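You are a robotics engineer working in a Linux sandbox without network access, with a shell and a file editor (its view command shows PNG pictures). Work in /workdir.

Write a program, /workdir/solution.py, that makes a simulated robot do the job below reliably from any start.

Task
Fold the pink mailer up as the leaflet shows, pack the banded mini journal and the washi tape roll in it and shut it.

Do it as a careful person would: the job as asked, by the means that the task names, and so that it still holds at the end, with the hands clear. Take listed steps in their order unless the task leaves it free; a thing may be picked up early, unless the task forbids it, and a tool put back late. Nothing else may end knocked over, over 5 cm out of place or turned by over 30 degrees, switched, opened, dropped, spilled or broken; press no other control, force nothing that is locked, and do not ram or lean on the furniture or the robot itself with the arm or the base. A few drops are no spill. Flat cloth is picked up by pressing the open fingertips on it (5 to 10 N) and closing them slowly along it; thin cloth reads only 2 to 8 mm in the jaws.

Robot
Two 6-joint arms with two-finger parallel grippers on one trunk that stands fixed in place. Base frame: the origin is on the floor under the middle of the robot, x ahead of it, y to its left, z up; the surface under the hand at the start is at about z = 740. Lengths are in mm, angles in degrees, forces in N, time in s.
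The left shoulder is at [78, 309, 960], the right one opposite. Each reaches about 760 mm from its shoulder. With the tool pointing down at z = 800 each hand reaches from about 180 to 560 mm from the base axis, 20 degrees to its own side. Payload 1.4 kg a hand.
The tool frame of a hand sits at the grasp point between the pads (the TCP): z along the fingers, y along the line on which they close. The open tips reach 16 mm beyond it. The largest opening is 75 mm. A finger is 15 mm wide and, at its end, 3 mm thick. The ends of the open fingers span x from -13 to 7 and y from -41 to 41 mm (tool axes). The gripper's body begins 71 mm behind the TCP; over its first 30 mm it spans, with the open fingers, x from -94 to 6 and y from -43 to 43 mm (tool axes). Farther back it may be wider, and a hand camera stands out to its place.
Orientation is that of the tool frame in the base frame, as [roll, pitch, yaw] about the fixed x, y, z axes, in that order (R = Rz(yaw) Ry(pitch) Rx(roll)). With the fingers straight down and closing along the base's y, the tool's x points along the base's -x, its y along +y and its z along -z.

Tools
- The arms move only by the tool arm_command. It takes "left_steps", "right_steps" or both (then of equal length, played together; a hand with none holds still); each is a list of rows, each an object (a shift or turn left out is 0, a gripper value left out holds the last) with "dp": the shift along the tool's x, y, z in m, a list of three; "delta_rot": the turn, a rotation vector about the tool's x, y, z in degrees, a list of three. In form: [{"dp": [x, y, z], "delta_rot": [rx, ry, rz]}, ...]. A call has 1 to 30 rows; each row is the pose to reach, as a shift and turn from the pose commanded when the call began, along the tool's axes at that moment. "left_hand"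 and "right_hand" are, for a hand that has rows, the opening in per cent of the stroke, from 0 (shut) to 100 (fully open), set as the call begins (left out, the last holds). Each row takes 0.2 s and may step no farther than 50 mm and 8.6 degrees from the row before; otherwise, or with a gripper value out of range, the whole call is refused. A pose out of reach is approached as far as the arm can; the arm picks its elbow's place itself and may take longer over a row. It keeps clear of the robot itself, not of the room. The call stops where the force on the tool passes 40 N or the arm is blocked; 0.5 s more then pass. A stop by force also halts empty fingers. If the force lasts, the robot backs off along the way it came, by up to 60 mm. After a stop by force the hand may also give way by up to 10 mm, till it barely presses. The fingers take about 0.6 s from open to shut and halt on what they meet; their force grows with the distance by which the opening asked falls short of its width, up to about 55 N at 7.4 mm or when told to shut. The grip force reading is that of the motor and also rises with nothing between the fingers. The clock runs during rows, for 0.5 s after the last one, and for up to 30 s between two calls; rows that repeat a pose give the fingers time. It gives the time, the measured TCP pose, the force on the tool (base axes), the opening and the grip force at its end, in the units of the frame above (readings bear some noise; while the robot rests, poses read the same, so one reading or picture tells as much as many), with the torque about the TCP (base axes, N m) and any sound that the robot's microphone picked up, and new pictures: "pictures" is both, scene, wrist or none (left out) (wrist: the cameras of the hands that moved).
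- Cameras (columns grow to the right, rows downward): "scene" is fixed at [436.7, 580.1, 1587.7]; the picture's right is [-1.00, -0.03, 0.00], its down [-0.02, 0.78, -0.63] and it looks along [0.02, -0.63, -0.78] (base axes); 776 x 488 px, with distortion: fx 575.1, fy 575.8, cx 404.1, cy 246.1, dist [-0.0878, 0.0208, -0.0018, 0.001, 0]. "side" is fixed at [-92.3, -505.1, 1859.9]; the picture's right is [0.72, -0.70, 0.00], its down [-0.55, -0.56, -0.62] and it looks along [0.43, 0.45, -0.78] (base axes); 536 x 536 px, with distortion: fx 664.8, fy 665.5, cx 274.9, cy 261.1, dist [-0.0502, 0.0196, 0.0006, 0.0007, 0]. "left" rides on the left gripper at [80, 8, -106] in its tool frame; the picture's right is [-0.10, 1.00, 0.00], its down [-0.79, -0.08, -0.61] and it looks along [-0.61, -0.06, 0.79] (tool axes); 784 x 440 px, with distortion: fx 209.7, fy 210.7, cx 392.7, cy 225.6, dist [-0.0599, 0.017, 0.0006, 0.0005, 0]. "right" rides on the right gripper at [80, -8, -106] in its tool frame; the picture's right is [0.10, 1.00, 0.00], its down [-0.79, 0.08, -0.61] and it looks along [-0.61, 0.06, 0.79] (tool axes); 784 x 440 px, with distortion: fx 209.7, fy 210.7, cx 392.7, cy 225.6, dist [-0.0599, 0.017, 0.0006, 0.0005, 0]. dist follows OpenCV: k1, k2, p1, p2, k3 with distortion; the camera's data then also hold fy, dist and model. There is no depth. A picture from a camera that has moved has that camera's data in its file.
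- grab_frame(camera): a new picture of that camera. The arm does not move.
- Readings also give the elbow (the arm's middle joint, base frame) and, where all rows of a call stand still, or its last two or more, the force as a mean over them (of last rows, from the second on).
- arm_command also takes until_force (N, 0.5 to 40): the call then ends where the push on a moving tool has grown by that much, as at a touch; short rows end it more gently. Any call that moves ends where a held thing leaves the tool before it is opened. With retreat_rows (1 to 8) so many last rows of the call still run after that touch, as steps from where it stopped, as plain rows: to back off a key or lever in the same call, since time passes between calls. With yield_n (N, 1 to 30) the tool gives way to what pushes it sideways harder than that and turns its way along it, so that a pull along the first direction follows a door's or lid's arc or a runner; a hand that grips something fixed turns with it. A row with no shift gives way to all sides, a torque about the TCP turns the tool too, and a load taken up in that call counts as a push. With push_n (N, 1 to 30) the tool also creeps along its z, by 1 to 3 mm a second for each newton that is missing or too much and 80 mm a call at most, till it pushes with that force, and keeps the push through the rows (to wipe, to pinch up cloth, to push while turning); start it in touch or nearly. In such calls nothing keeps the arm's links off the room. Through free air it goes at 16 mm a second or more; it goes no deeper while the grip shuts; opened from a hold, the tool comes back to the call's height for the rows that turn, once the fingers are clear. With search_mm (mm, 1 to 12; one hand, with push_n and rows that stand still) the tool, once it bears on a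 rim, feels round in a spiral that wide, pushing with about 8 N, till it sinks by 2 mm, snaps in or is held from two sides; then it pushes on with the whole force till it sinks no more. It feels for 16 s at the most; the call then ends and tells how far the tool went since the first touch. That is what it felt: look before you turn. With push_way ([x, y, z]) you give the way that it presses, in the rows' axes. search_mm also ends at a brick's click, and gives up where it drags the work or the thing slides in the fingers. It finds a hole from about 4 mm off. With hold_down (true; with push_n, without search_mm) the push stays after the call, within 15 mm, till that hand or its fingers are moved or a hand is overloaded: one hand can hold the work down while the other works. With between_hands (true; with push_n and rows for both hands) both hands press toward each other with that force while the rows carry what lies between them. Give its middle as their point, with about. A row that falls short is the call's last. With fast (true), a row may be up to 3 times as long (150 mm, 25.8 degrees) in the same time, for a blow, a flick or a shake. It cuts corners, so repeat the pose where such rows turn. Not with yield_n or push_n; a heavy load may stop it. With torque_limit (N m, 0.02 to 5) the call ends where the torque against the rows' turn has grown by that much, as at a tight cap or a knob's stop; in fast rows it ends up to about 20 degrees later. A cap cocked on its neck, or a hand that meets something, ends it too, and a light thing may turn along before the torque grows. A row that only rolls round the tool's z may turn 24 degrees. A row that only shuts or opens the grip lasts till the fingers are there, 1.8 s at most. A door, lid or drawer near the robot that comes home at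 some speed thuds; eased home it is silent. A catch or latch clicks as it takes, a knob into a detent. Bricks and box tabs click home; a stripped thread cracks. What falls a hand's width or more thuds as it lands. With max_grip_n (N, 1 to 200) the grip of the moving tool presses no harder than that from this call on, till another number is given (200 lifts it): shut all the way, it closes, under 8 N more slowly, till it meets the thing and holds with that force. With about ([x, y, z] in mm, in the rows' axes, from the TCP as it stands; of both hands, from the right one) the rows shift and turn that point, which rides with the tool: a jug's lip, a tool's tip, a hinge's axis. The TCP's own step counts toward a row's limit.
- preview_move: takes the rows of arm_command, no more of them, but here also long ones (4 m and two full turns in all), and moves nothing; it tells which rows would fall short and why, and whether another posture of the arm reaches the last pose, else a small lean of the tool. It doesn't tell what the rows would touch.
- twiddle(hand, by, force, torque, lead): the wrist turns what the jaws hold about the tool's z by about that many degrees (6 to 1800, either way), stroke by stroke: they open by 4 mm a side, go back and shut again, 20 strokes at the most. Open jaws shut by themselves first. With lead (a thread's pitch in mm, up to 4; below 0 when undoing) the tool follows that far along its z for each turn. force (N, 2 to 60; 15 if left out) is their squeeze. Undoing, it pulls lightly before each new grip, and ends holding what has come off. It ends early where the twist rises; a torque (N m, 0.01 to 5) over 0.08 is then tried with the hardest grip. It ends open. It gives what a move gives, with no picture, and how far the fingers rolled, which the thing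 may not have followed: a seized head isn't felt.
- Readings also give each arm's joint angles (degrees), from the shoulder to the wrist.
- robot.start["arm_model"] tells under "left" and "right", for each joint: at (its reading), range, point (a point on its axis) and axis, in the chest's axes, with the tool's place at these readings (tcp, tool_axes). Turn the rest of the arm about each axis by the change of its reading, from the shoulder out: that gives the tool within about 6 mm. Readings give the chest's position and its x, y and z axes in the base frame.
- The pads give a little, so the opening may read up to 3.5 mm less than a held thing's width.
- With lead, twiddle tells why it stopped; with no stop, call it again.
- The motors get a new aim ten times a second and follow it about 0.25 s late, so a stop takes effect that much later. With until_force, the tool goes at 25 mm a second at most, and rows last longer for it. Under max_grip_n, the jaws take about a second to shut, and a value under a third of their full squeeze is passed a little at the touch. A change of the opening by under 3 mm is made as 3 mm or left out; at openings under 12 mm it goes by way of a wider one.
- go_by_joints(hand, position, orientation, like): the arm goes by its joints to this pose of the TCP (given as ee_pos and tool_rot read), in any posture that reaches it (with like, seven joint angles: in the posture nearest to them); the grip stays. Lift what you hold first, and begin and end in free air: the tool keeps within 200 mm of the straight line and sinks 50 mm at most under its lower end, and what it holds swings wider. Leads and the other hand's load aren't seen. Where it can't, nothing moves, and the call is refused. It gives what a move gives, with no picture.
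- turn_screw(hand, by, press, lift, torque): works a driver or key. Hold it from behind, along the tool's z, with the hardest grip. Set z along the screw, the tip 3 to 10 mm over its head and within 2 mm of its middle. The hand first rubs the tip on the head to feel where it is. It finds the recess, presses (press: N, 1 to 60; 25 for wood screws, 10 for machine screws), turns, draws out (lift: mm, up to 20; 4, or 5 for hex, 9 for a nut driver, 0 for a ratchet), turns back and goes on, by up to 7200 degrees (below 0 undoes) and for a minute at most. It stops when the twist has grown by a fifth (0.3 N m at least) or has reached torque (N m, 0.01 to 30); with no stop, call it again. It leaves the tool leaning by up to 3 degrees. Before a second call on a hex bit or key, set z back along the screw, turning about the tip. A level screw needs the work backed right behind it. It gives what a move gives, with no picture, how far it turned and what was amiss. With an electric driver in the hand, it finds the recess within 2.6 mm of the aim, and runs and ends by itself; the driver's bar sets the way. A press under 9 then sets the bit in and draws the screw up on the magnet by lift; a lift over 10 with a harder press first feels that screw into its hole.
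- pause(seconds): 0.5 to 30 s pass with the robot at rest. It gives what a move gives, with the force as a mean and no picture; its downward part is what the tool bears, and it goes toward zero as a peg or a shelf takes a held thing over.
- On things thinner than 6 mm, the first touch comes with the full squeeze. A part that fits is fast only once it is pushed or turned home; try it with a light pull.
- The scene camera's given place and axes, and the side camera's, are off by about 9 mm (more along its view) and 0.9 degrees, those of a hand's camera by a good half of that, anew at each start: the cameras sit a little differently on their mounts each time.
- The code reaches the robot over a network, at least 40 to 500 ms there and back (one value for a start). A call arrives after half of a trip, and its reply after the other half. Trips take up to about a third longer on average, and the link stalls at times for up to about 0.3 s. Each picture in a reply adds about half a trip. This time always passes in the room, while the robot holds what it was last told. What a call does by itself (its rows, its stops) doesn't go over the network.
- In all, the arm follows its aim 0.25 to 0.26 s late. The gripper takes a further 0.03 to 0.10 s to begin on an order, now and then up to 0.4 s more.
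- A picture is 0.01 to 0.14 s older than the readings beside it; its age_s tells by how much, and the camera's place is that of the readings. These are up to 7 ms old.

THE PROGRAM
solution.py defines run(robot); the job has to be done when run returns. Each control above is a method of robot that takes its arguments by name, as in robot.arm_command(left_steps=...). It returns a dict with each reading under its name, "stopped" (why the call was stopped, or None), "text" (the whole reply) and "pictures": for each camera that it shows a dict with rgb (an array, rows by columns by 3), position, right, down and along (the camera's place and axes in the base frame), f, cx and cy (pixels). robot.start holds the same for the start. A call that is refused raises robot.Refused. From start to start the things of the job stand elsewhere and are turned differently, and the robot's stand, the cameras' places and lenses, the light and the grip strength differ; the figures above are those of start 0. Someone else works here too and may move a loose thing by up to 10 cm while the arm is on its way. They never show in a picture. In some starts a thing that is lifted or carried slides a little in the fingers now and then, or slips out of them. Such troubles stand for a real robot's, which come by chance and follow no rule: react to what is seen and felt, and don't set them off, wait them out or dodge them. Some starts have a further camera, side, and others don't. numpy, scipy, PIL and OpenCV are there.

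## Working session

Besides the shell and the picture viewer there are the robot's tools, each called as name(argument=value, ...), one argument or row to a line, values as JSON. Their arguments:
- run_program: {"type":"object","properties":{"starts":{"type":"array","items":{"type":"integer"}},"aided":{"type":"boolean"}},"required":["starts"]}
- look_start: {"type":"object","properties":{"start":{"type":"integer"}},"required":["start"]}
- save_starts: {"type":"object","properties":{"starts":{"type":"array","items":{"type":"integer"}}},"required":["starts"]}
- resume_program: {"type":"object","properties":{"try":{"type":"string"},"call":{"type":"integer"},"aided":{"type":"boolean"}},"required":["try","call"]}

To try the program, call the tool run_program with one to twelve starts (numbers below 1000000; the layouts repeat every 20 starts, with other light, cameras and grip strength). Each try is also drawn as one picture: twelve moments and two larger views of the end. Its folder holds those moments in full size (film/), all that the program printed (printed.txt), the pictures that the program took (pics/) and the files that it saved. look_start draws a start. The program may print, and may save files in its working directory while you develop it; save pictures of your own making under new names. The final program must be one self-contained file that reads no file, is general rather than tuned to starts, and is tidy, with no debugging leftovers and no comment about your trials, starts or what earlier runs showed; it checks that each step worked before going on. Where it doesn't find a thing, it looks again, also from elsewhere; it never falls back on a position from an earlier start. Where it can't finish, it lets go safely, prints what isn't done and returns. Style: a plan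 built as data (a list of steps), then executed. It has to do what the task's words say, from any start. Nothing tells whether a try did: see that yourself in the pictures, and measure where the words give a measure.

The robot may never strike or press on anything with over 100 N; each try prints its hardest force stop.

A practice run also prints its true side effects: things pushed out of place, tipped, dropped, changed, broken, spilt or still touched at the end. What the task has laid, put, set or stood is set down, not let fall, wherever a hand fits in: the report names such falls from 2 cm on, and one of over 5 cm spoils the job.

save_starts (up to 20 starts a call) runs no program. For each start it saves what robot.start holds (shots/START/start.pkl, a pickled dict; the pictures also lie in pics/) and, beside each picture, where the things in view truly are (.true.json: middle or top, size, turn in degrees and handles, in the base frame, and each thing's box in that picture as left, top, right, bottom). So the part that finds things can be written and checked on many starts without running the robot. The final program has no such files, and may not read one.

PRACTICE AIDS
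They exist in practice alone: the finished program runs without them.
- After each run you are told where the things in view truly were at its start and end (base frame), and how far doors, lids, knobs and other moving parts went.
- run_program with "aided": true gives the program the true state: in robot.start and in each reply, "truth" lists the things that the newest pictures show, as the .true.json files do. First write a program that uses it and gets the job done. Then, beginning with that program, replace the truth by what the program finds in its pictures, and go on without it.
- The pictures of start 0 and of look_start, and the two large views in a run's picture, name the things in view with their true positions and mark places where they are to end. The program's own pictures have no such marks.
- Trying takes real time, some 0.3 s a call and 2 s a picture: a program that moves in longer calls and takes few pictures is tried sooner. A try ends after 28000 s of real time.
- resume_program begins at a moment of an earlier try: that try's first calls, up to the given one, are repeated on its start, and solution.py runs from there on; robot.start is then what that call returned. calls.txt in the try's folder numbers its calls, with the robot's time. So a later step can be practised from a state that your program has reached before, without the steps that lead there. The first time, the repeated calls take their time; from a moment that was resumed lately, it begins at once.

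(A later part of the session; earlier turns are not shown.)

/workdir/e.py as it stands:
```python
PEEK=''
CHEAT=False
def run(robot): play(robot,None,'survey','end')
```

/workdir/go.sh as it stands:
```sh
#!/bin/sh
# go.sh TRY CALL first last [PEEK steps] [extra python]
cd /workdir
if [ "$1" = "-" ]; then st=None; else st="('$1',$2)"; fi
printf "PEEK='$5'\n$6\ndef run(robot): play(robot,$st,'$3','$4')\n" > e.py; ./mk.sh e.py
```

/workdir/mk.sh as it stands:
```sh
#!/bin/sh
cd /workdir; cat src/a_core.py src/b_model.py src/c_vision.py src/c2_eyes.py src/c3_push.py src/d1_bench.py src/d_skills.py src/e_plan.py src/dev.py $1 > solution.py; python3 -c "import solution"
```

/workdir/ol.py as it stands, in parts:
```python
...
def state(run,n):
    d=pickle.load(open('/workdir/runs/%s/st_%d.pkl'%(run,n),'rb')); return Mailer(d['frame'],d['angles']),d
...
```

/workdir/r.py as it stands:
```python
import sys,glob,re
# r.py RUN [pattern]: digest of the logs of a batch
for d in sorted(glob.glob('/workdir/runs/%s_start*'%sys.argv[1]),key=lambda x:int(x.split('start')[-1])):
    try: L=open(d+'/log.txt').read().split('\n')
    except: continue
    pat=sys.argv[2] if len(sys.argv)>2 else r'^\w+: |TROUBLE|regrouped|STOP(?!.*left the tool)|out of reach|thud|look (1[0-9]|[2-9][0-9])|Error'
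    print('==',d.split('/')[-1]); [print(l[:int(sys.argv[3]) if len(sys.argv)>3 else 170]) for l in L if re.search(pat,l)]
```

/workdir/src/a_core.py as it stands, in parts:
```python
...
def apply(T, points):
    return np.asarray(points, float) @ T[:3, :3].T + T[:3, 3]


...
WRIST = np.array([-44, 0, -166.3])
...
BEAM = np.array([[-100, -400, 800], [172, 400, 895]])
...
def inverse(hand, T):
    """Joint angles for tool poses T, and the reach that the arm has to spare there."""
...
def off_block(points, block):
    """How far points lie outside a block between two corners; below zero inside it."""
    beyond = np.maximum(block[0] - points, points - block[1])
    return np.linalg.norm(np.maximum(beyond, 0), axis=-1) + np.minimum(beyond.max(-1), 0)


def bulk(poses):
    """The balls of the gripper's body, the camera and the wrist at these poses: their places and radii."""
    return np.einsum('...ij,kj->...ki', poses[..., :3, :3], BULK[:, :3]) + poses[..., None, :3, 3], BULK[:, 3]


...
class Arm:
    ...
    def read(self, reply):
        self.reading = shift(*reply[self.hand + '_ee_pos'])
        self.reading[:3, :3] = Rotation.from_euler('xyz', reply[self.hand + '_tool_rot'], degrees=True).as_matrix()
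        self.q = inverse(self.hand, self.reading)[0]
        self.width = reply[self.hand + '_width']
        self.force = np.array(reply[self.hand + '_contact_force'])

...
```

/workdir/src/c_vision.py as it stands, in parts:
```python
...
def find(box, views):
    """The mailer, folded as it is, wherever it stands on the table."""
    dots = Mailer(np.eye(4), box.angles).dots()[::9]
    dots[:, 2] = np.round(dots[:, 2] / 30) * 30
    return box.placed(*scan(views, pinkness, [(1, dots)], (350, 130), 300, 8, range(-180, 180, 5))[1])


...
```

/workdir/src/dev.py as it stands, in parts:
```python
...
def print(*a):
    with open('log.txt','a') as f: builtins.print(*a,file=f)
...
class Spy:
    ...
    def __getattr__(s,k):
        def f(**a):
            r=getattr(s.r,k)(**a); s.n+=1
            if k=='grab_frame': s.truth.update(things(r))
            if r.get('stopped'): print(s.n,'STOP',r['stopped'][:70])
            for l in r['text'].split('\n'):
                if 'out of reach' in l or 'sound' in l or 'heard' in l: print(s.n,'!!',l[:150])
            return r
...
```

```bash
cd /workdir; python3 r.py 120 | cut -c1-150 | head -150
```

```text
== 120_start21
103 STOP stopped in row 12 (left hand): the force on the tool passed its limit 
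104 STOP stopped in row 7 (left hand): the force on the tool passed its limit a
  182 look 11 ri rt~11(2) off [-1  0 -2  0  0  0] 
pack2: the journal is no longer there
MARK 700 TROUBLE pack2 t=1024 [391  85 -86   0   0   0] front=87 back=90 lid=3 lfe=90 lbe=90 lo=90 lt=93 li=86 rfe=90 rbe=90 rw=-4 ro=90 rt=93 ri=86
  710 look 12 rfe rfe=89(75) 
  716 look 13 rfe li=90(86) rfe=89(75) 
MARK 716 regrouped t=1038 [391  84 -86   0   0  -1] front=89 back=90 lid=3 lfe=90 lbe=90 lo=90 lt=93 li=86 rfe=75 rbe=90 ro=90 rt=93 ri=86
pack2: the journal is no longer there
MARK 727 TROUBLE pack2 t=1045 [391  84 -86   0   0  -1] front=89 back=90 lid=3 lfe=90 lbe=90 lo=90 lt=93 li=86 rfe=75 rbe=90 ro=90 rt=93 ri=86
  737 look 12 rfe rfe=89(75) 
  743 look 12 rfe li=90(86) rfe=89(75) 
MARK 743 regrouped t=1058 [391  85 -86   0   0  -1] front=89 back=90 lid=3 lfe=90 lbe=90 lo=90 lt=93 li=86 rfe=75 rbe=90 ro=90 rt=93 ri=86
pack2: the journal is no longer there
MARK 754 TROUBLE pack2 t=1065 [391  85 -86   0   0  -1] front=89 back=90 lid=3 lfe=90 lbe=90 lo=90 lt=93 li=86 rfe=75 rbe=90 ro=90 rt=93 ri=86
  764 look 12 rfe rfe=89(75) off [ 0  0 -2  0  0  0] 
  770 look 13 rfe li=90(86) rfe=89(75) 
MARK 770 regrouped t=1078 [391  85 -86   0   0  -1] front=89 back=90 lid=3 lfe=90 lbe=90 lo=90 lt=93 li=86 rfe=75 rbe=90 ro=90 rt=93 ri=86
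pack2: the journal is no longer there
MARK 781 TROUBLE pack2 t=1086 [391  85 -86   0   0  -1] front=89 back=90 lid=3 lfe=90 lbe=90 lo=90 lt=93 li=86 rfe=75 rbe=90 ro=90 rt=93 ri=86
  791 look 13 rfe rfe=89(75) 
  797 look 13 rfe li=90(86) rfe=89(75) 
MARK 797 regrouped t=1099 [391  85 -86   0   0  -1] front=89 back=90 lid=3 lfe=90 lbe=90 lo=90 lt=93 li=86 rfe=75 rbe=90 ro=90 rt=93 ri=86
== 120_start22
86 STOP stopped in row 1 (left hand): the force on the tool passed its limit a
118 STOP stopped in row 1 (left hand): the force on the tool passed its limit a
bend: not folded far enough: flap
MARK 747 TROUBLE bend t=1226 [399  98 -86   0   0  -1] front=89 back=89 lid=5 flap=53 lfe=90 lbe=90 lw=91 lo=90 lt=93 li=86 rfe=90 rbe=90 rw=93 ro=90 
MARK 764 regrouped t=1249 [399  97 -86   0   0  -1] front=90 back=89 lid=4 flap=55 lfe=90 lbe=90 lw=90 lo=90 lt=93 li=86 rfe=90 rbe=90 rw=94 ro=90 rt=
bend: not folded far enough: flap
MARK 799 TROUBLE bend t=1298 [397  96 -86   0   0  -1] front=89 back=89 lid=3 flap=55 lfe=90 lbe=90 lw=91 lo=90 lt=93 li=86 rfe=90 rbe=90 rw=93 ro=90 
MARK 815 regrouped t=1319 [396  94 -86   0   0  -1] front=90 back=89 lid=2 flap=57 lfe=90 lbe=90 lw=91 lo=90 lt=93 li=86 rfe=90 rbe=90 rw=94 ro=90 rt=
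== 120_start24
  502 look 59 lw front=88(93) lw=0(40) lt=76(93) li=103(86) rw=-1(-12) off [-16  -7  19   0  15   4] 
  512 look 56 lw front=88(93) lw=0(41) lt=72(93) li=107(86) rw=-1(-14) off [ -8 -10  25  -1  11   6] 
pack1: the tape is not in the hand
MARK 538 TROUBLE pack1 t=915 [393  74 -94   0   0   1] front=93 back=93 lid=6 flap=8 lfe=90 lbe=90 lw=41 lo=90 lt=93 li=86 rfe=90 rbe=90 rw=-14 ro=90 
  548 look 74 ri front=89(107) back=90(94) lid=3(-6) flap=-1(9) lw=0(-39) lo=88(105) lt=66(93) ro=90(53) rt=95(57) ri=84(37) off [  6 -20  17  -9  -1 
  554 look 144 flap front=89(103) back=90(96) lid=3(12) flap=-1(85) lw=0(-40) lo=88(70) lt=66(70) li=87(70) ro=90(60) rt=95(60) ri=84(40) off [15  3 2
MARK 554 regrouped t=932 [ 388  199 -168    0    0    3] front=103 back=96 lid=12 flap=85 lfe=90 lbe=90 lw=-40 lo=70 lt=70 li=70 rfe=90 rbe=88 rw=7 ro
roll2: the left hand cannot reach its place
MARK 555 TROUBLE roll2 t=937 [ 388  199 -168    0    0    3] front=103 back=96 lid=12 flap=85 lfe=90 lbe=90 lw=-40 lo=70 lt=70 li=70 rfe=90 rbe=88 rw=
  565 look 117 flap front=89(-1) lid=4(17) flap=-1(136) lfe=86(39) lw=1(30) lo=52(102) lt=54(72) li=64(72) rw=1(7) ro=90(58) rt=95(59) ri=85(39) off [
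  571 look 136 lfe front=89(1) lid=4(22) lfe=86(37) lw=1(115) lo=52(100) lt=54(72) li=64(73) rfe=89(42) rw=1(9) ro=90(53) rt=95(59) off [ 13   1  14 -
MARK 571 regrouped t=953 [394 137  64   0   0   2] back=90 lid=22 flap=133 lfe=37 lbe=90 lw=115 lo=100 lt=72 li=73 rfe=42 rbe=88 rw=9 ro=53 rt=59 ri=4
573 !! left hand out of reach, approached as far as the arm can: row 22 (row 22: the arm would meet the other arm; short by 20.0 mm and 4.0 degrees)
lfe: an arm was stopped on its way
MARK 573 TROUBLE lfe t=962 [394 137  64   0   0   2] back=90 lid=22 flap=133 lfe=37 lbe=90 lw=115 lo=100 lt=72 li=73 rfe=42 rbe=88 rw=9 ro=53 rt=59 ri
579 !! right hand out of reach, approached as far as the arm can: row 3 (row 3: the arm would meet the other arm; short by 9.0 mm and 0.0 degrees)
  583 look 142 flap front=89(1) lid=4(21) flap=-1(137) lfe=86(37) lw=1(115) lo=52(95) lt=54(72) li=64(72) rfe=89(42) rw=1(16) ro=90(54) rt=95(61) off 
  589 look 137 flap front=89(2) lid=4(22) flap=-1(136) lfe=86(37) lw=1(115) lo=52(92) lt=54(72) li=64(72) rfe=89(41) rw=1(18) ro=90(52) rt=95(61) off 
MARK 589 regrouped t=978 [395 137  64   0   0   1] back=89 lid=22 flap=136 lfe=37 lbe=90 lw=115 lo=92 lt=72 li=72 rfe=41 rbe=88 rw=18 ro=52 rt=61 ri=4
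591 !! left hand out of reach, approached as far as the arm can: row 22 (row 22: the arm would meet the other arm; short by 23.0 mm and 5.0 degrees)
roll: an arm was stopped on its way
MARK 591 TROUBLE roll t=987 [395 137  64   0   0   1] back=89 lid=22 flap=136 lfe=37 lbe=90 lw=115 lo=92 lt=72 li=72 rfe=41 rbe=88 rw=18 ro=52 rt=61 r
597 !! right hand out of reach, approached as far as the arm can: row 3 (row 3: the arm would meet the other arm; short by 8.0 mm and 0.0 degrees)
  601 look 138 flap front=89(2) lid=4(21) flap=-1(135) lfe=86(37) lw=1(115) lo=52(92) lt=54(72) li=64(72) rfe=89(40) rw=1(25) ro=90(52) rt=95(61) off 
  607 look 137 flap front=89(2) lid=4(22) flap=-1(135) lfe=86(36) lw=1(116) lo=52(91) lt=54(72) li=64(72) rfe=89(39) rw=1(28) ro=90(51) rt=95(61) off 
MARK 607 regrouped t=1003 [394 137  64   0   0   1] back=89 lid=22 flap=135 lfe=36 lbe=90 lw=116 lo=91 lt=72 li=72 rfe=39 rbe=88 rw=28 ro=51 rt=61 ri=
609 !! left hand out of reach, approached as far as the arm can: row 22 (row 22: the arm would meet the other arm; short by 12.0 mm and 3.0 degrees)
rfe: an arm was stopped on its way
MARK 609 TROUBLE rfe t=1012 [394 137  64   0   0   1] back=89 lid=22 flap=135 lfe=36 lbe=90 lw=116 lo=91 lt=72 li=72 rfe=39 rbe=88 rw=28 ro=51 rt=61 r
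615 !! right hand out of reach, approached as far as the arm can: row 2 (row 2: the arm would meet the other arm; short by 6.0 mm and 0.0 degrees)
  619 look 137 flap front=89(1) lid=4(22) flap=-1(133) lfe=86(35) lw=1(116) lo=52(91) lt=54(72) li=64(72) rfe=89(40) rw=1(31) ro=90(51) rt=95(61) off 
  625 look 137 flap front=89(2) lid=4(22) flap=-1(134) lfe=86(34) lw=1(116) lo=52(90) lt=54(72) li=64(72) rfe=89(40) rw=1(34) ro=90(52) rt=95(61) off 
MARK 625 regrouped t=1028 [394 138  64   0   0   0] back=89 lid=22 flap=134 lfe=34 lbe=90 lw=116 lo=90 lt=72 li=72 rfe=40 rbe=88 rw=34 ro=52 rt=61 ri=
front: the left hand cannot reach its place
MARK 626 TROUBLE front t=1032 [394 138  64   0   0   0] back=89 lid=22 flap=134 lfe=34 lbe=90 lw=116 lo=90 lt=72 li=72 rfe=40 rbe=88 rw=34 ro=52 rt=61
  636 look 136 lfe front=89(2) lid=4(23) lfe=86(33) lw=1(116) lo=52(90) lt=54(72) li=64(73) rfe=89(41) rw=1(35) ro=90(50) rt=95(61) off [ 13   1  15 -
  642 look 136 lfe front=89(2) lid=4(24) lfe=86(33) lw=1(116) lo=52(90) lt=54(73) li=64(73) rfe=89(41) rw=1(35) ro=90(52) rt=95(62) off [ 13   1  15 -
MARK 642 regrouped t=1046 [394 138  64   0   0   0] front=2 back=88 lid=24 flap=134 lfe=33 lbe=90 lw=116 lo=90 lt=73 li=73 rfe=41 rbe=88 rw=35 ro=52 r
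front: the left hand cannot reach its place
MARK 643 TROUBLE front t=1049 [394 138  64   0   0   0] front=2 back=88 lid=24 flap=134 lfe=33 lbe=90 lw=116 lo=90 lt=73 li=73 rfe=41 rbe=88 rw=35 ro=
  653 look 136 lfe front=89(2) lid=4(24) lfe=86(32) lw=1(116) lo=52(90) lt=54(73) li=64(74) rfe=89(42) rw=1(35) ro=90(51) rt=95(62) off [ 13   1  15 -
  659 look 133 lfe front=89(2) lid=4(25) lfe=86(32) lw=1(116) lo=52(89) lt=54(74) li=64(74) rw=1(35) ro=90(52) rt=95(62) off [17 -1 10 -8 22  1] 
MARK 659 regrouped t=1063 [395 139  64   0   0   1] front=2 back=88 lid=25 flap=134 lfe=32 lbe=90 lw=116 lo=89 lt=74 li=74 rfe=42 rbe=88 rw=35 ro=52 r
front: the left hand cannot reach its place
MARK 660 TROUBLE front t=1067 [395 139  64   0   0   1] front=2 back=88 lid=25 flap=134 lfe=32 lbe=90 lw=116 lo=89 lt=74 li=74 rfe=42 rbe=88 rw=35 ro=
  670 look 132 lfe front=89(2) back=90(84) lid=4(30) lfe=86(32) lw=1(116) lo=52(90) lt=54(74) li=64(74) rw=1(36) ro=90(51) rt=95(62) off [17 -1 10 -8 
  676 look 135 lfe front=89(3) back=90(82) lid=4(33) lfe=86(32) lw=1(116) lo=52(90) lt=54(75) li=64(75) rfe=89(43) rw=1(35) ro=90(54) rt=95(62) off [ 
MARK 676 regrouped t=1081 [394 139  64   0   0   0] front=3 back=82 lid=33 flap=129 lfe=32 lbe=90 lw=116 lo=90 lt=75 li=75 rfe=43 rbe=88 rw=35 ro=54 r
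front: the left hand cannot reach its place
MARK 677 TROUBLE front t=1085 [394 139  64   0   0   0] front=3 back=82 lid=33 flap=129 lfe=32 lbe=90 lw=116 lo=90 lt=75 li=75 rfe=43 rbe=88 rw=35 ro=
  687 look 135 lfe front=89(3) back=90(81) lid=4(33) lfe=86(32) lw=1(116) lo=52(89) lt=54(75) li=64(75) rfe=89(43) rw=1(35) ro=90(52) rt=95(63) off [ 
  693 look 135 lfe front=89(3) back=90(81) lid=4(34) lfe=86(31) lw=1(117) lo=52(89) lt=54(75) li=64(75) rfe=89(43) rw=1(35) ro=90(53) rt=95(63) off [ 
MARK 693 regrouped t=1099 [394 139  64   0   0   0] front=3 back=81 lid=34 flap=128 lfe=31 lbe=90 lw=117 lo=89 lt=75 li=75 rfe=43 rbe=88 rw=35 ro=53 r
== 120_start25
bend: not folded far enough: flap
MARK 671 TROUBLE bend t=1187 [396  92 -88   0   0  -2] front=89 back=89 lid=6 flap=51 lfe=90 lbe=90 lw=89 lo=90 lt=93 li=86 rfe=90 rbe=90 rw=92 ro=90 
MARK 688 regrouped t=1212 [396  91 -88   0   0  -2] front=90 back=89 lid=6 flap=50 lfe=90 lbe=90 lw=89 lo=90 lt=93 li=86 rfe=90 rbe=90 rw=94 ro=90 rt=
  752 look 20 lw flap=94(87) lw=112(89) 
end: not folded far enough: lid
MARK 760 TROUBLE end t=1357 [391  93 -89   0   0  -2] front=92 back=92 lid=83 flap=90 lfe=90 lbe=90 lw=88 lo=90 lt=93 li=86 rfe=90 rbe=90 rw=95 ro=90 
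MARK 776 regrouped t=1373 [391  94 -89   0   0  -1] front=92 back=92 lid=83 flap=90 lfe=90 lbe=90 lw=88 lo=90 lt=93 li=86 rfe=90 rbe=90 rw=95 ro=90 rt
== 120_start26
55 !! left hand out of reach, approached as far as the arm can: row 16 (row 16: the arm would meet the robot's body; short by 4.0 mm and 3.0 degrees)
survey: an arm was stopped on its way
MARK 55 TROUBLE survey t=113 [235 214 -99   0   0   0] 
58 !! left hand out of reach, approached as far as the arm can: row 1 (row 1: the arm would meet the robot's body; short by 11.0 mm and 0.0 degrees)
MARK 61 regrouped t=121 [235 214 -99   0   0   0] 
115 !! left hand out of reach, approached as far as the arm can: row 16 (row 16: the arm would meet the robot's body; short by 5.0 mm and 4.0 degrees)
survey: an arm was stopped on its way
MARK 115 TROUBLE survey t=230 [235 214 -99   0   0   0] 
118 !! left hand out of reach, approached as far as the arm can: row 1 (row 1: the arm would meet the robot's body; short by 11.0 mm and 0.0 degrees)
MARK 121 regrouped t=238 [235 214 -99   0   0   0] 
171 !! left hand out of reach, approached as far as the arm can: row 16 (row 16: the arm would meet the robot's body; short by 5.0 mm and 3.0 degrees)
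survey: an arm was stopped on its way
MARK 171 TROUBLE survey t=338 [235 214 -99   0   0   0] 
174 !! left hand out of reach, approached as far as the arm can: row 1 (row 1: the arm would meet the robot's body; short by 11.0 mm and 0.0 degrees)
MARK 177 regrouped t=346 [235 214 -99   0   0   0] 
230 !! left hand out of reach, approached as far as the arm can: row 16 (row 16: the arm would meet the robot's body; short by 5.0 mm and 4.0 degrees)
survey: an arm was stopped on its way
MARK 230 TROUBLE survey t=450 [235 214 -99   0   0   0] 
233 !! left hand out of reach, approached as far as the arm can: row 1 (row 1: the arm would meet the robot's body; short by 11.0 mm and 0.0 degrees)
MARK 236 regrouped t=459 [235 214 -99   0   0   0] 
== 120_start27
86 STOP stopped in row 14 (left hand): the force on the tool passed its limit 
473 !! left hand out of reach, approached as far as the arm can: row 8 (row 8: the arm would meet the robot's body; short by 6.0 mm and 1.0 degrees)
479 !! left hand out of reach, approached as far as the arm can: row 1 (row 1: the arm would meet the robot's body; short by 5.0 mm and 1.0 degrees)
  486 look 48 lo lt=82(93) li=97(86) off [-14  -8  20   0  15   5] 
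  496 look 46 lo lid=4(-2) lo=90(71) li=99(76) rw=-1(7) off [-18  -8  19  -2  13   0] 
roll2: not folded far enough: left outer, left inner
MARK 496 TROUBLE roll2 t=819 [369 120 -81   0   0   4] front=87 back=93 flap=-6 lfe=90 lbe=90 lw=43 lo=71 lt=81 li=76 rfe=90 rbe=90 rw=7 ro=90 rt=93 r
  506 look 28 li lo=90(97) lt=84(78) li=95(74) 
  512 look 30 li lt=84(77) li=95(73) 
MARK 512 regrouped t=841 [338 151 -89   0   0  -1] front=88 back=88 lid=5 lfe=90 lbe=90 lo=91 lt=77 li=73 rfe=90 rbe=90 ro=90 rt=93 ri=86
  523 look 40 front front=89(55) back=90(97) lid=10(-7) flap=-1(-6) lw=-0(5) li=95(79) rw=-1(3) off [  5 -25  10 -13  -1   1] 
  529 look 82 lbe front~47(39) lid=10(1) lbe=89(10) lw=-0(5) lo=90(99) li=95(80) rw=-1(84) off [  9 -18  13 -11 -11  -2] 
  540 look 17 li front~89(79) back=90(100) lid=6(-3) lo=90(94) li=95(82) off [  0 -11  -2   0   0   0] 
  545 look 11 li lo=90(96) li=95(82) 
  550 look 12 li lo=90(97) li=95(82) 
554 !! right hand out of reach, approached as far as the arm can: row 10 (row 10: the arm would meet the robot's body; short by 7.0 mm and 1.0 degrees
561 !! left hand out of reach, approached as far as the arm can: row 2 (row 2: the arm would meet the robot's body; short by 12.0 mm and 4.0 degrees)
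562 !! left hand out of reach, approached as far as the arm can: row 1 (row 1: the arm would meet the robot's body; short by 7.0 mm and 2.0 degrees)
563 !! left hand out of reach, approached as far as the arm can: row 1 (row 1: the arm would meet the robot's body; short by 8.0 mm and 2.0 degrees)
564 !! left hand out of reach, approached as far as the arm can: row 1 (row 1: the arm would meet the robot's body; short by 6.0 mm and 2.0 degrees)
565 !! left hand out of reach, approached as far as the arm can: row 2 (row 2: the arm would meet the robot's body; short by 4.0 mm and 2.0 degrees)
566 !! left hand out of reach, approached as far as the arm can: row 2 (row 2: the arm would meet the robot's body; short by 7.0 mm and 3.0 degrees)
567 !! left hand out of reach, approached as far as the arm can: row 1 (row 1: the arm would meet the robot's body; short by 4.0 mm and 2.0 degrees)
568 !! left hand out of reach, approached as far as the arm can: row 1 (row 1: the arm would meet the robot's body; short by 4.0 mm and 2.0 degrees)
569 !! left hand out of reach, approached as far as the arm can: row 2 (row 2: the arm would meet the robot's body; short by 4.0 mm and 2.0 degrees)
roll2: the left wall did not close on its ears
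MARK 569 TROUBLE roll2 t=915 [ 293  120 -114    0    0   -2] front=90 back=90 lid=7 lfe=90 lbe=90 lo=90 lt=76 li=103 rfe=90 rbe=90 ro=90 rt=93 ri=86
MARK 585 regrouped t=932 [ 294  122 -113    0    0   -2] front=89 back=90 lid=6 lfe=90 lbe=90 lo=90 lt=76 li=103 rfe=90 rbe=90 ro=90 rt=93 ri=86
pack2: the left hand cannot reach its place
MARK 648 TROUBLE pack2 t=1007 [ 390  216 -103   -1    0   -1] front=88 back=90 lid=6 flap=2 lfe=90 lbe=90 lo=90 lt=76 li=103 rfe=90 rbe=90 rw=3 ro=90 
MARK 664 regrouped t=1021 [ 390  213 -104    0    0   -1] front=89 back=90 lid=5 lfe=90 lbe=90 lo=90 lt=76 li=103 rfe=90 rbe=90 ro=90 rt=93 ri=86
pack2: the left hand cannot reach its place
MARK 665 TROUBLE pack2 t=1023 [ 390  213 -104    0    0   -1] front=89 back=90 lid=5 lfe=90 lbe=90 lo=90 lt=76 li=103 rfe=90 rbe=90 ro=90 rt=93 ri=86
```

```bash
cd /workdir
grep -B3 -A3 STOP runs/120_start21/log.txt | cut -c1-130 | head -14; grep -B3 -A2 "86 STOP" runs/120_start27/log.txt | cut -c1-130;  grep -B2 -A2 "STOP.*force" runs/120_start22/log.txt | cut -c1-130; grep -E "spot|hover|gripped" runs/120_start21/log.txt | head -12
```

```text
  93 look 4 ri  
  worth -38 of 12 [ 332.   178.6 -113.7]
  99 look 4 ri  
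103 STOP stopped in row 12 (left hand): the force on the tool passed its limit 
104 STOP stopped in row 7 (left hand): the force on the tool passed its limit a
  pushed left [-214.  -27.    0.] 7 to [ 322.    37.2 -109.4]
  109 look 2 rw  
  worth -16 of 12 [ 305.7   51.7 -109.2]
--
  route lack -2 [24.4 36.5 39.1 85.7] [ -8.2  51.6  67.2 207.2]
  481 up | err [-0.5  0.5  1.2] F [ 2.8 -2.1 -0.9] w 57.5
  485 over | err [-0.3 -0.5  6.1] F [ 2.7 -1.8  4.4] w 27.0
487 STOP stopped in row 4 (right hand): the held thing left the tool; the comma
  489 w22 | err [-3.1  2.3 -3. ] F [0.1 0.5 1. ] w 22.1
  76 look 2 li  
  worth -21 of 12 [325.1 183.7 -60.7]
  82 look 1 li  
86 STOP stopped in row 14 (left hand): the force on the tool passed its limit 
  pushed left [-130.5  170.     0. ] 9 to [352.5 155.5 -98.5]
  92 look 1 back  
  worth -20 of 12 [297.2 131.  -54.7]
  81 look 2 lo off [ 0  1 -2  0  0  0] 
86 STOP stopped in row 1 (left hand): the force on the tool passed its limit a
  pushed left [137. -75.   0.] 6 to [279.5 222.2 -75.3]
  91 look 2 lfe  
--
  worth -6 of 12 [ 302.   185.1 -103.5]
  113 look 2 flap  
118 STOP stopped in row 1 (left hand): the force on the tool passed its limit a
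  pushed left [-130.5  170.     0. ] 3 to [ 296.2  168.  -115.3]
  123 look 2 lid  
  spot order board 0.87 [ 416.  -127.6   58.5]
  spot tape 1.09 [ 480.  -324.8   -1.5]
  hover 0.62 [ 478. -320.    6.]
  gripped tape 40.8
  spot journal 0.99 [ 384.  -290.1   73.5]
  hover 0.2 [ 376.5 -297.6   33.5]
  spot journal 1.02 [ 384.  -290.1   73.5]
  hover 0.22 [ 381.5 -294.1   70.5]
  spot journal 0.98 [ 384.  -290.1   73.5]
  hover 0.14 [ 384.  -294.1   72. ]
  spot journal 0.98 [ 384.  -290.1   73.5]
  hover 0.19 [ 382.  -294.1   70.5]
```

```bash
cd /workdir; for s in 21 22 27 30; do echo == $s; grep -E "worth|pushed|leaflet|spot order" runs/120_start$s/log.txt | cut -c1-90 | tr -s ' ' | tr '\n' ';' ; echo; done; grep -h "MARK.*scoop1" runs/120_start*/log.txt | cut -c1-80
```

```text
== 21
 spot order board 0.87 [ 416. -127.6 58.5]; leaflet 0.52 [687.2 113.2 93. ] [660. 226.8 -80. ]; worth -45 of 12 [ 362.3 238.6 -126.8]; pushed left [-214. -27. 0.] 5 to [ 327.7 176.4 -110.6]; worth -38 of 12 [ 332. 178.6 -113.7]; pushed left [-214. -27. 0.] 7 to [ 322. 37.2 -109.4]; worth -16 of 12 [ 305.7 51.7 -109.2]; pushed left [-214. 27. 0.] 6 to [276. -64. -99.7]; worth -16 of 12 [ 274.5 -53.9 -101. ]; pushed right [-180. -51.3 0. ] 5 to [ 310.2 -62.8 -120.1]; worth -9 of 12 [ 345.4 -55.9 -118.3]; pushed right [ 40. 265. 0.] 3 to [ 324.5 -41.5 -128.8]; worth -5 of 12 [ 339.3 -50.7 -119.3]; pushed right [-40. 265. 0.] 2 to [ 307.3 -40. -122.8]; worth 1 of 12 [ 317.3 -40.5 -119.8]; pushed left [-214. 27. 0.] 1 to [ 314.3 -55.5 -122.4]; worth 3 of 12 [ 316.3 -43.9 -119.9]; pushed left [-214. 27. 0.] 1 to [ 314.5 -56.5 -122.3]; worth 4 of 12 [ 315.6 -47. -120. ]; pushed left [-214. 27. 0.] 1 to [ 314. -60.5 -122.3]; worth 5 of 12 [ 315. -49.1 -120.1];
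== 22
 spot order board 0.98 [ 263.2 -162. 52. ]; leaflet 1.19 [580. 151.6 -98.5] [ 568.8 167.6 -100.5]; worth -20 of 12 [297.2 131. -54.7]; pushed left [137. -75. 0.] 6 to [279.5 222.2 -75.3]; worth -20 of 12 [273.2 215.2 -75.5]; pushed left [-130.5 170. 0. ] 8 to [ 291.8 186.7 -108.9]; worth -6 of 12 [ 302. 185.1 -103.5]; pushed left [-130.5 170. 0. ] 3 to [ 296.2 168. -115.3]; worth -2 of 12 [ 294.1 169.5 -112.5]; pushed left [137. 75. 0.] 1 to [ 294.9 188.9 -113.9]; worth -1 of 12 [ 295.2 182. -112.8]; pushed left [-214. 27. 0.] 1 to [ 294.8 167.7 -115.2]; worth -3 of 12 [ 289.1 164.1 -112.7]; pushed left [-130.5 170. 0. ] 3 to [ 290.2 150. -125.4]; worth 7 of 12 [ 301.3 146.7 -125.5];
== 27
 spot order board 1.45 [ 492. -159.6 171.5]; leaflet 1.69 [668. 145.2 -94.5] [663.2 145.2 -97.5]; worth -21 of 12 [325.1 183.7 -60.7]; pushed left [-130.5 170. 0. ] 9 to [352.5 155.5 -98.5]; worth -0 of 12 [361. 153.1 -88.1]; pushed left [-180. -51.3 0. ] 4 to [ 383.4 171.5 -104.1]; worth 17 of 17 [ 388.6 162.5 -100.6];
== 30
 spot order board 1.76 [ 549.6 -103.6 61.5]; leaflet 1.7 [548. 294. -53.5] [551.2 290.8 -53.5]; worth -49 of 12 [359.1 110.8 -19.1]; pushed left [214. 27. 0.] 4 to [285.8 141.1 -25.5]; worth -50 of 12 [290.8 142.1 -24.5]; pushed left [180. 51.3 0. ] 3 to [265.3 135.1 -37.1]; worth -41 of 12 [269.5 132. -36. ]; pushed left [-77. 226. 0.] 10 to [297.4 124.2 -77.5]; worth -21 of 12 [303.8 111. -71.3]; pushed left [137. -75. 0.] 5 to [309.3 187.5 -88.4]; worth -15 of 12 [301.1 194.8 -91.4]; pushed left [-180. -51.3 0. ] 6 to [ 346.1 191.7 -114.3]; worth 13 of 13 [ 358.6 189.2 -115.3];
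MARK 268 scoop1 t=358 [ 315  -47 -120    0    0    0] lt=52 li=6 rw=4 ro=-2
MARK 220 scoop1 t=346 [ 301  150 -126    0    0    0] front=-2 lo=7 lt=45 li=5
MARK 137 scoop1 t=205 [ 336   74 -127    0    0    0] lt=49 li=6
MARK 137 scoop1 t=232 [ 308  228 -123    0    0    0] lo=6 lt=46 li=5
MARK 151 scoop1 t=230 [ 389  163 -101    0    0   -1] lt=53 li=6
MARK 154 scoop1 t=238 [ 375  177 -107    0    0    0] lt=52 li=6
MARK 171 scoop1 t=288 [ 354  172 -116    0    0    0] lo=5 lt=48 li=6
MARK 204 scoop1 t=269 [ 358  190 -116    0    0    0] lt=50 li=6
MARK 119 scoop1 t=198 [ 382   49 -107    0    0    1] lo=6 lt=50 li=6
```

```bash
cd /workdir; python3 - <<'E'
f='src/dev.py'; s=open(f).read()
s=s.replace("""            if r.get('stopped'): print(s.n,'STOP',r['stopped'][:70])
""","""            if r.get('stopped'):
                h='left' if 'left hand' in r['stopped'] else 'right'; print(s.n,'STOP',r['stopped'][:70] if 'left the tool' in r['stopped'] else (r['stopped'][:260],r[h+'_ee_pos'],r[h+'_contact_force'],r[h+'_joint angles']))
""").replace("""if 'out of reach' in l or 'sound' in l or 'heard' in l: print(s.n,'!!',l[:150])""","""if 'out of reach' in l:
                    h=l.split()[0]; print(s.n,'!! out of reach',h,l[l.find('(row'):][:90],r.get(h+'_ee_pos'),r.get(h+'_tool_rot'))
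                elif 'sound' in l or 'heard' in l: print(s.n,'!!',l[:150])""")
open(f,'w').write(s)
E
grep -h "MARK.*survey" runs/120_start27/log.txt | cut -c1-50
./go.sh 120_start27 70 scoop1 scoop1 "" "CHEAT=False\ndef SETUP(j):\n    j.line_up(); raise ValueError"; ls runs/120_start27/st_* | head -30 | xargs -n1 basename | tr '\n' ' '
```

```text
MARK 68 survey t=114 [325 184 -61   0   0   0] 
st_151.pkl st_175.pkl st_197.pkl st_232.pkl st_253.pkl st_289.pkl st_301.pkl st_359.pkl st_400.pkl st_420.pkl st_435.pkl st_446.pkl st_496.pkl st_512.pkl st_569.pkl st_585.pkl st_647.pkl st_648.pkl st_664.pkl st_665.pkl st_68.pkl st_681.pkl st_682.pkl st_698.pkl st_699.pkl st_715.pkl 
```

```bash
cd /workdir; ./go.sh 120_start27 68 scoop1 scoop1 "" "CHEAT=False\ndef SETUP(j):\n    j.line_up(); raise ValueError"
```

```text
(no output)
```

resume_program(
  try="120_start27",
  call=68,
  aided=true,
)

```text
start 27: the program ran to its end; ended at 167 s after 44 calls; force stops 0; side effects: none; picture: runs/121_start27/film.png
truly, at the start (base frame, mm): pink mailer middle [325.0, 184.0, 741.0], turned -60.0 degrees; banded mini journal middle [488.0, -197.0, 752.0], turned 176.0 degrees; pink mailer inside top [329.0, 186.0, 743.0], turned -60.0 degrees; washi tape roll middle [500.0, -103.0, 752.0], turned -8.0 degrees; pink mailer back wall middle [395.0, 224.0, 741.0], turned to -0.0 degrees (shut 90.0, open 0.0); pink mailer left outer wall middle [267.0, 286.0, 741.0], turned to -0.0 degrees (shut 90.0, open 0.0); pink mailer left back ear middle [341.0, 316.0, 741.0], turned to 0.0 degrees (shut 90.0, open 0.0); pink mailer front wall middle [255.0, 144.0, 741.0], turned to 0.0 degrees (shut 90.0, open 0.0); pink mailer left wall top middle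 [251.0, 314.0, 741.0], turned to -0.0 degrees (shut 90.0, open 0.0); pink mailer left front ear middle [203.0, 238.0, 741.0], turned to -0.0 degrees (shut 90.0, open 0.0); pink mailer lid middle [464.0, 262.0, 741.0], turned to -0.0 degrees (shut 90.0, open 0.0); pink mailer left lid wing middle [416.0, 348.0, 741.0], turned to 0.0 degrees (shut 90.0, open 0.0); pink mailer right back ear middle [447.0, 129.0, 741.0], turned to 0.0 degrees (shut 90.0, open 0.0); pink mailer left inner wall middle [236.0, 342.0, 741.0], turned to -0.0 degrees (shut 90.0, open 0.0); pink mailer right outer wall middle [383.0, 82.0, 741.0], turned to -0.0 degrees (shut 90.0, open 0.0); pink mailer right front ear middle [309.0, 51.0, 741.0], turned to -0.0 degrees (shut 90.0, open 0.0)
truly, at the end (base frame, mm): pink mailer middle [376.0, 127.0, 741.0], turned -108.0 degrees; banded mini journal middle [488.0, -197.0, 752.0], turned 176.0 degrees; pink mailer inside top [380.0, 126.0, 743.0], turned -108.0 degrees; washi tape roll middle [500.0, -103.0, 752.0], turned -8.0 degrees; pink mailer left lid wing middle [558.0, 172.0, 742.0], turned to 0.1 degrees (shut 90.0, open 0.0); pink mailer tuck flap middle [600.0, 56.0, 742.0], turned to 0.0 degrees (shut 90.0, open 0.0); pink mailer lid middle [528.0, 79.0, 742.0], turned to -0.0 degrees (shut 90.0, open 0.0); pink mailer left back ear middle [484.0, 206.0, 742.0], turned to 0.2 degrees (shut 90.0, open 0.0); mailer leaflet middle [764.0, 137.0, 873.0], turned -94.0 degrees; pink mailer back wall middle [453.0, 103.0, 742.0], turned to 0.0 degrees (shut 90.0, open 0.0); pink mailer right lid wing middle [499.0, -15.0, 742.0], turned to 0.0 degrees (shut 90.0, open 0.0); pink mailer left outer wall middle [412.0, 239.0, 742.0],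 turned to 0.0 degrees (shut 90.0, open 0.0); pink mailer left wall top middle [422.0, 270.0, 742.0], turned to 0.0 degrees (shut 90.0, open 0.0); order board middle [493.0, -157.0, 742.0], turned 172.0 degrees; pink mailer right back ear middle [419.0, 1.0, 742.0], turned to 0.0 degrees (shut 90.0, open 0.0); pink mailer left inner wall middle [432.0, 300.0, 742.0], turned to 0.0 degrees (shut 90.0, open 0.0)
truly, parts that move: pink mailer back wall turns from 90 (shut) to 0 (open) degrees: -0 at the start, -0 to -0 on the way, 0 at the end; pink mailer left outer wall turns from 90 (shut) to 0 (open) degrees: -0 at the start, -0 to -0 on the way, 0 at the end; pink mailer left back ear turns from 90 (shut) to 0 (open) degrees: 0 at the start, 0 to 0.2 on the way, 0.2 at the end; pink mailer front wall turns from 90 (shut) to 0 (open) degrees: 0 at the start, 0 to 0 on the way, 0 at the end; pink mailer left wall top turns from 90 (shut) to 0 (open) degrees: -0 at the start, -0 to -0 on the way, 0 at the end; pink mailer left front ear turns from 90 (shut) to 0 (open) degrees: -0 at the start, -0 to 0.3 on the way, 0.3 at the end; pink mailer lid turns from 90 (shut) to 0 (open) degrees: -0 at the start, -0 to -0 on the way, -0 at the end; pink mailer left lid wing turns from 90 (shut) to 0 (open) degrees: 0 at the start, 0 to 0.1 on the way, 0.1 at the end
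CRASH survey 108 ValueError()
```

```bash
cd /workdir; python3 r.py 121 "STOP|pushed|worth" 520
```

```text
== 121_start27
  worth -21 of 12 [325.  183.7 -60.8]
  pushed left [-130.5  170.     0. ] 9 to [352.6 155.3 -98.5]
  worth 1 of 12 [360.7 149.3 -89.7]
  pushed left [-77. 226.   0.] 5 to [ 367.8  135.7 -110.5]
  worth 21 of 21 [ 377.2  126.6 -108. ]
```

```bash
cd /workdir; cat > y3.py <<'E'
from ol import *
for run,n,h in (('120_start26',55,'left'),('120_start26',115,'left'),('120_start27',569,'left')):
    b,d=state(run,n); T=d[h]['reading']; q,sp=inverse(h,T); P,r=bulk(T); k=(off_block(P,BEAM)-r).argmin()
    print(run,n,'tcp',T[:3,3],'q',q,'beam',(off_block(P,BEAM)-r).min().round(),k,'cam',apply(T,[86,0,-118]),'wrist',apply(T,WRIST))
E
python3 y3.py; sed -n '/MARK 446/,/MARK 496/p' runs/120_start27/log.txt | cut -c1-130;  sed -n '/stand2/,/MARK.*roll2/p' runs/120_start24/log.txt | cut -c1-130 | head -22
```

```text
120_start26 55 tcp [271.  225.5 904.2] q [ 13.9 -40.1 155.2  23.4  84.4   7.1] beam 22.0 21 cam [133.  260.6 936.5] wrist [ 201.9  264.9 1056.7]
120_start26 115 tcp [269.3 220.6 904.3] q [ 15.3 -40.5 155.5  23.3  85.8  12.2] beam 23.0 21 cam [129.9 248.9 937.2] wrist [ 199.9  261.8 1056.2]
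120_start27 569 tcp [290.9 210.4 807.8] q [  8.   -1.2 153.6   2.1  67.7  -9.1] beam -12.0 21 cam [178.7 284.1 865.2] wrist [271.  270.3 967.8]
MARK 446 stand2 t=750 [392  95 -87   0   0  -1] front=88 back=88 lid=6 lfe=84 lbe=85 lo=46 lt=45 li=9 rfe=90 rbe=90 ro=90 rt=93 ri
  452 look 3 back  
  457 look 1 back  
  460 pinned | err [-3.8  1.   1.7] F [ 5.3 -0.4 19.2] w 0.0
  463 up | err [2.  0.6 0.9] F [-2.3 -0.4  2.8] w 56.8
  467 over | err [0.3 1.1 3. ] F [-1.3 -2.   4.3] w 26.4
  469 w22 | err [ 5.6  3.6 -0.5] F [-1.4 -1.5 -1.1] w 22.7
  472 shut | err [-2.6 -4.9 -2.7] F [-1.8  0.9  0.2] w 8.8
473 !! left hand out of reach, approached as far as the arm can: row 8 (row 8: the arm would meet the robot's body; short by 6.0 m
  473 slid | err [0. 0. 0.] F [-0.6 -1.7 17.4] w 8.8
475 !! heard: click
  478 shut | err [ -5.  -17.4 -17.5] F [-0.4  1.9  4.7] w 9.9
479 !! left hand out of reach, approached as far as the arm can: row 1 (row 1: the arm would meet the robot's body; short by 5.0 m
  479 slid | err [0. 0. 0.] F [1.1 3.1 5.8] w 9.9
  481 open | err [ -9.3 -19.5 -12.8] F [ 2.4  2.3 -0.5] w 26.0
  486 look 48 lo lt=82(93) li=97(86) off [-14  -8  20   0  15   5] 
  491 pressed | err [-32.1 -39.1 -19.4] F [ 1.7  2.1 -5.2] w 9.0
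  496 look 46 lo lid=4(-2) lo=90(71) li=99(76) rw=-1(7) off [-18  -8  19  -2  13   0] 
roll2: not folded far enough: left outer, left inner
MARK 496 TROUBLE roll2 t=819 [369 120 -81   0   0   4] front=87 back=93 flap=-6 lfe=90 lbe=90 lw=43 lo=71 lt=81 li=76 rfe=90 rbe=9
MARK 449 stand2 t=772 [400  95 -88   0   0   0] front=90 back=89 lid=4 lfe=84 lbe=87 lo=49 lt=47 li=11 rfe=90 rbe=90 ro=90 rt=93 r
  455 look 3 lbe  
  460 look 3 lw  
  464 pinned | err [-3.7  0.4  1.9] F [ 3.5  1.2 16.5] w 0.0
  470 up | err [ 1.8 -1.6  0.5] F [-1.6  0.3 -0.1] w 57.3
  474 over | err [0.6 2.8 1.3] F [-2.7 -1.4 -1.8] w 25.8
476 STOP stopped in row 3 (left hand): the held thing left the tool; the comman
  478 w22 | err [6.3 0.5 0.5] F [ 1.3  1.4 -1.1] w 22.3
  481 shut | err [ 6.3 -6.3 -2.7] F [ 1.2  0.2 -0.2] w 8.5
  482 slid | err [ 8.4 -8.5  0.9] F [ 1.2 -0.9 14.6] w 8.5
  487 shut | err [ 3.3 -6.2 -1.9] F [-0.6 -0.2 -0.8] w 8.7
  488 slid | err [ 5.  -8.7  1.2] F [ 0.  -0.5 14.2] w 8.7
  493 shut | err [  0.9 -10.6  -5. ] F [ 1.3 -0.8 -0.1] w 9.2
  494 slid | err [  3.4 -19.3 -10.9] F [3.1 1.9 6.2] w 9.0
  497 open | err [ 6.4 -2.4  2.1] F [-0.2  0.7  0.8] w 26.0
  502 look 59 lw front=88(93) lw=0(40) lt=76(93) li=103(86) rw=-1(-12) off [-16  -7  19   0  15   4] 
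  507 pressed | err [ -8.1 -21.2 -15.7] F [ 2.4  1.9 -2.5] w 9.4
  512 look 56 lw front=88(93) lw=0(41) lt=72(93) li=107(86) rw=-1(-14) off [ -8 -10  25  -1  11   6] 
MARK 512 roll2 t=870 [393  74 -94   0   0   1] front=93 back=93 lid=6 flap=8 lfe=90 lbe=90 lw=41 lo=90 lt=93 li=86 rfe=90 rbe=90 r
```

```bash
cd /workdir; sed -n '/MARK.*pack2/,/TROUBLE wing2/p' runs/120_start29/log.txt | cut -c1-110 | grep -v "look [0-5] \|wing [0-9]" | tail -7; grep -E "^wing2|^pack1|gripped|hover" runs/120_start29/log.txt | tr '\n' ';'; for s in 28 31; do echo; echo == $s; sed -n '/MARK.* rfe t/,/TROUBLE roll/p' runs/120_start$s/log.txt | grep -v "look [0-5] \|pinned" | cut -c1-140 | tr -s ' ' | head -34; done
```

```text
MARK 620 pack2 t=1094 [392  85 -81   0   0   0] front=89 back=90 lid=4 lfe=90 lbe=90 lo=90 lt=93 li=86 rfe=90 
  629 pinned | err [-3.9  4.2  3.7] F [ 1.5 -2.  17.1] w 0.0
MARK 651 wing1 t=1158 [392  85 -81   0   0  -1] front=90 back=89 lid=3 lfe=90 lbe=90 lw=89 lo=90 lt=93 li=86 r
  665 pinned | err [ 2.  -0.7  0.2] F [ 3.3  1.6 11.7] w 0.0
wing2: the right hand cannot reach its place
MARK 665 TROUBLE wing2 t=1192 [392  84 -81   0   0  -2] front=90 back=90 lfe=90 lbe=90 lw=89 lo=90 lt=93 li=86
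  hover 1.05 [444.4 -81.6   1.5];  gripped tape 37.6;pack1: the tape is not in the hand;  hover 1.74 [429.6 -95.2   1.5];  gripped tape 41.2;  hover 1.84 [ 383.9 -152.6  142.5];  gripped journal 52.4;wing2: the right hand cannot reach its place;wing2: the right hand cannot reach its place;wing2: the right hand cannot reach its place;wing2: the right hand cannot reach its place;
== 28
MARK 257 rfe t=445 [380 207 -88 0 0 1] front=76 back=71 lfe=-6 lbe=-8 lt=50 li=11 rfe=83 rbe=84
 266 scoop | err [ 4. -1.9 -9.4] F [ 7.3 0.5 -0.1] w 45.0
 267 scoop | err [ 7. -1.7 -7.8] F [5.4 1. 1.3] w 45.0
 277 scoop | err [ 7.6 2.4 -8.7] F [ 3.5 1.4 -0.6] w 44.8
 278 scoop | err [ 15. 2.3 -10.5] F [ 6.7 1.5 -1.1] w 44.8
 287 scoop | err [ 2.6 -0.1 -6.6] F [ 7.9 0.5 -1.4] w 45.0
 288 scoop | err [ 6.6 0.2 -6.9] F [ 5.8 -0.3 1. ] w 44.8
 298 scoop | err [ 8.1 0.6 -9.1] F [ 0.2 2.7 -1.7] w 44.5
 299 scoop | err [ 15.4 0.4 -11.6] F [7.1 1.3 1.4] w 44.8
 310 scoop | err [ 3. -1.3 -6.8] F [ 7. 0.2 -1.7] w 45.0
 311 scoop | err [ 5.5 -1.2 -5.2] F [ 3.2 3.5 -0.5] w 45.0
 322 scoop | err [ 8.5 0.3 -10.7] F [ 4.9 1.2 -1.1] w 44.8
 323 scoop | err [ 15.7 0.8 -11. ] F [ 6.8 -0.1 -1.7] w 44.8
scoop2: the right flap did not lift
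MARK 328 TROUBLE scoop2 t=532 [379 207 -88 0 0 0] front=77 back=71 lfe=-6 lbe=-8 lt=46 li=16 rfe=82 rbe=84
MARK 344 regrouped t=550 [380 207 -88 0 0 0] front=77 back=70 lfe=-6 lbe=-8 lt=46 li=16 rfe=82 rbe=85
 363 scoop | err [ 3. -2.7 -7.8] F [ 4.8 3.9 -1.9] w 45.0
 364 scoop | err [ 4.6 -2.2 -5.4] F [ 4.4 2.9 -0.3] w 44.8
 375 scoop | err [-2. 0.4 0.4] F [1.5 1.4 0.4] w 44.5
 376 scoop | err [ 1.8 -0.8 0.3] F [ 3.8 -0.4 2.7] w 44.5
 380 bitten | err [-10.4 4.4 5.2] F [-1.6 1. 0.6] w 2.2
 383 top | err [ 3.7 -1.2 -7.9] F [12.4 -0.7 2. ] w 2.2
 385 lifted | err [-11. 0.9 -3.1] F [ 8.4 -6.9 -3.8] w 2.0
MARK 391 scoop2 t=620 [379 204 -88 0 0 1] front=76 back=70 lfe=-6 lbe=-9 lt=45 li=17 rfe=81 rbe=83 ro=28 rt=38 ri=7
 400 stood | err [-9.2 4. 14.5] F [0.4 0.2 3. ] w 0.0
 405 look 7 ro ro=36(42) rt=51(43) 
MARK 405 stand t=648 [380 204 -88 0 0 0] front=75 back=71 lfe=-5 lbe=-9 lt=44 li=17 rfe=81 rbe=83 ro=42 rt=43 ri=12
 428 front | err [-0.5 -3.2 0.3] F [ 1.9 -2.3 0.3] w 0.0
 435 up | err [-9.5 4.2 19.2] F [ 5.4 -2.6 4.3] w 57.0
 439 over | err [-8.7 -0.9 34.9] F [ 5. -7.9 23. ] w 27.2
 441 w22 | err [-15.4 -0.7 37.6] F [ 1.5 -6.3 18.5] w 23.0
 444 shut | err [-9.4 1.3 36.7] F [ 1.4 -3.5 12.8] w 11.8
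 445 slid | err [-9.7 0.8 41.9] F [ 2.9 -4.7 25.3] w 11.5
roll: the right wall did not close on its ears

== 31
MARK 222 rfe t=425 [378 202 -88 0 0 0] front=77 back=71 lfe=-7 lbe=-9 lt=46 li=10 rfe=82 rbe=86 rw=-3 rt=6 ri=-4
 233 scoop | err [ 4.3 -0.5 -9.4] F [ 5.8 3.1 -0.9] w 45.1
 234 scoop | err [ 3.9 -0.6 -4.4] F [ 9.9 -4.6 2.8] w 45.1
 245 scoop | err [-3. -0.1 -0.3] F [ 0.6 1.5 -0.4] w 44.6
 246 scoop | err [-2.2 -2.2 1.5] F [ 1.6 -0.1 0.7] w 44.6
 250 bitten | err [-10.6 6.2 4.7] F [-3. -0.1 -0. ] w 2.2
252 STOP stopped in row 9 (right hand): the arm was blocked; the commanded pose
scoop2: the right arm was stopped at the side flap
MARK 253 TROUBLE scoop2 t=474 [378 200 -88 0 0 0] front=77 back=71 lfe=-7 lbe=-9 lt=45 li=11 rfe=81 rbe=86 rw=-3 rt=94 ri=6
MARK 272 regrouped t=499 [374 195 -88 0 0 -1] front=77 back=70 lfe=-5 lbe=-8 lt=46 li=12 rfe=81 rbe=86 rt=39 ri=7
 291 in | err [-5.8 9.5 14.4] F [ 1.2 -0.8 0.8] w 29.2
 292 bitten | err [-1.2 11.4 10. ] F [ 1.6 -0.1 0.5] w 2.4
 293 lifted | err [-10.6 12.6 24.7] F [ 5.5 -3.8 -9.2] w 2.4
MARK 299 scoop2 t=536 [373 192 -88 0 0 0] front=75 back=70 lfe=-6 lbe=-8 lt=45 li=12 rfe=82 rbe=86 rw=-3 ro=27 rt=37 ri=4
 308 stood | err [-11.2 11.7 22. ] F [ 2.4 -0.1 2.5] w 0.0
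MARK 313 stand t=566 [373 193 -88 0 0 0] front=75 back=71 lfe=-6 lbe=-8 lo=2 lt=44 li=12 rfe=82 rbe=87 rw=-2 ro=36 rt=41 ri=8
 337 front | err [-1. -5.1 4.3] F [ 1.5 -1. -0.8] w 0.0
 345 up | err [12.6 3.3 5.7] F [ 2.9 0.9 -3. ] w 57.0
 349 over | err [ 6.5 3.8 17.8] F [14.9 -4.8 8.2] w 32.1
 351 w22 | err [ 3.7 5.8 23.3] F [6.4 0.2 4.9] w 34.6
roll: the right wall did not close on its ears
MARK 354 TROUBLE roll t=650 [378 200 -88 0 0 0] front=85 back=89 lid=9 flap=3 lfe=-7 lbe=-7 lw=-3 lt=43 li=12 rfe=90 rbe=90 ro=90 rt=7
```

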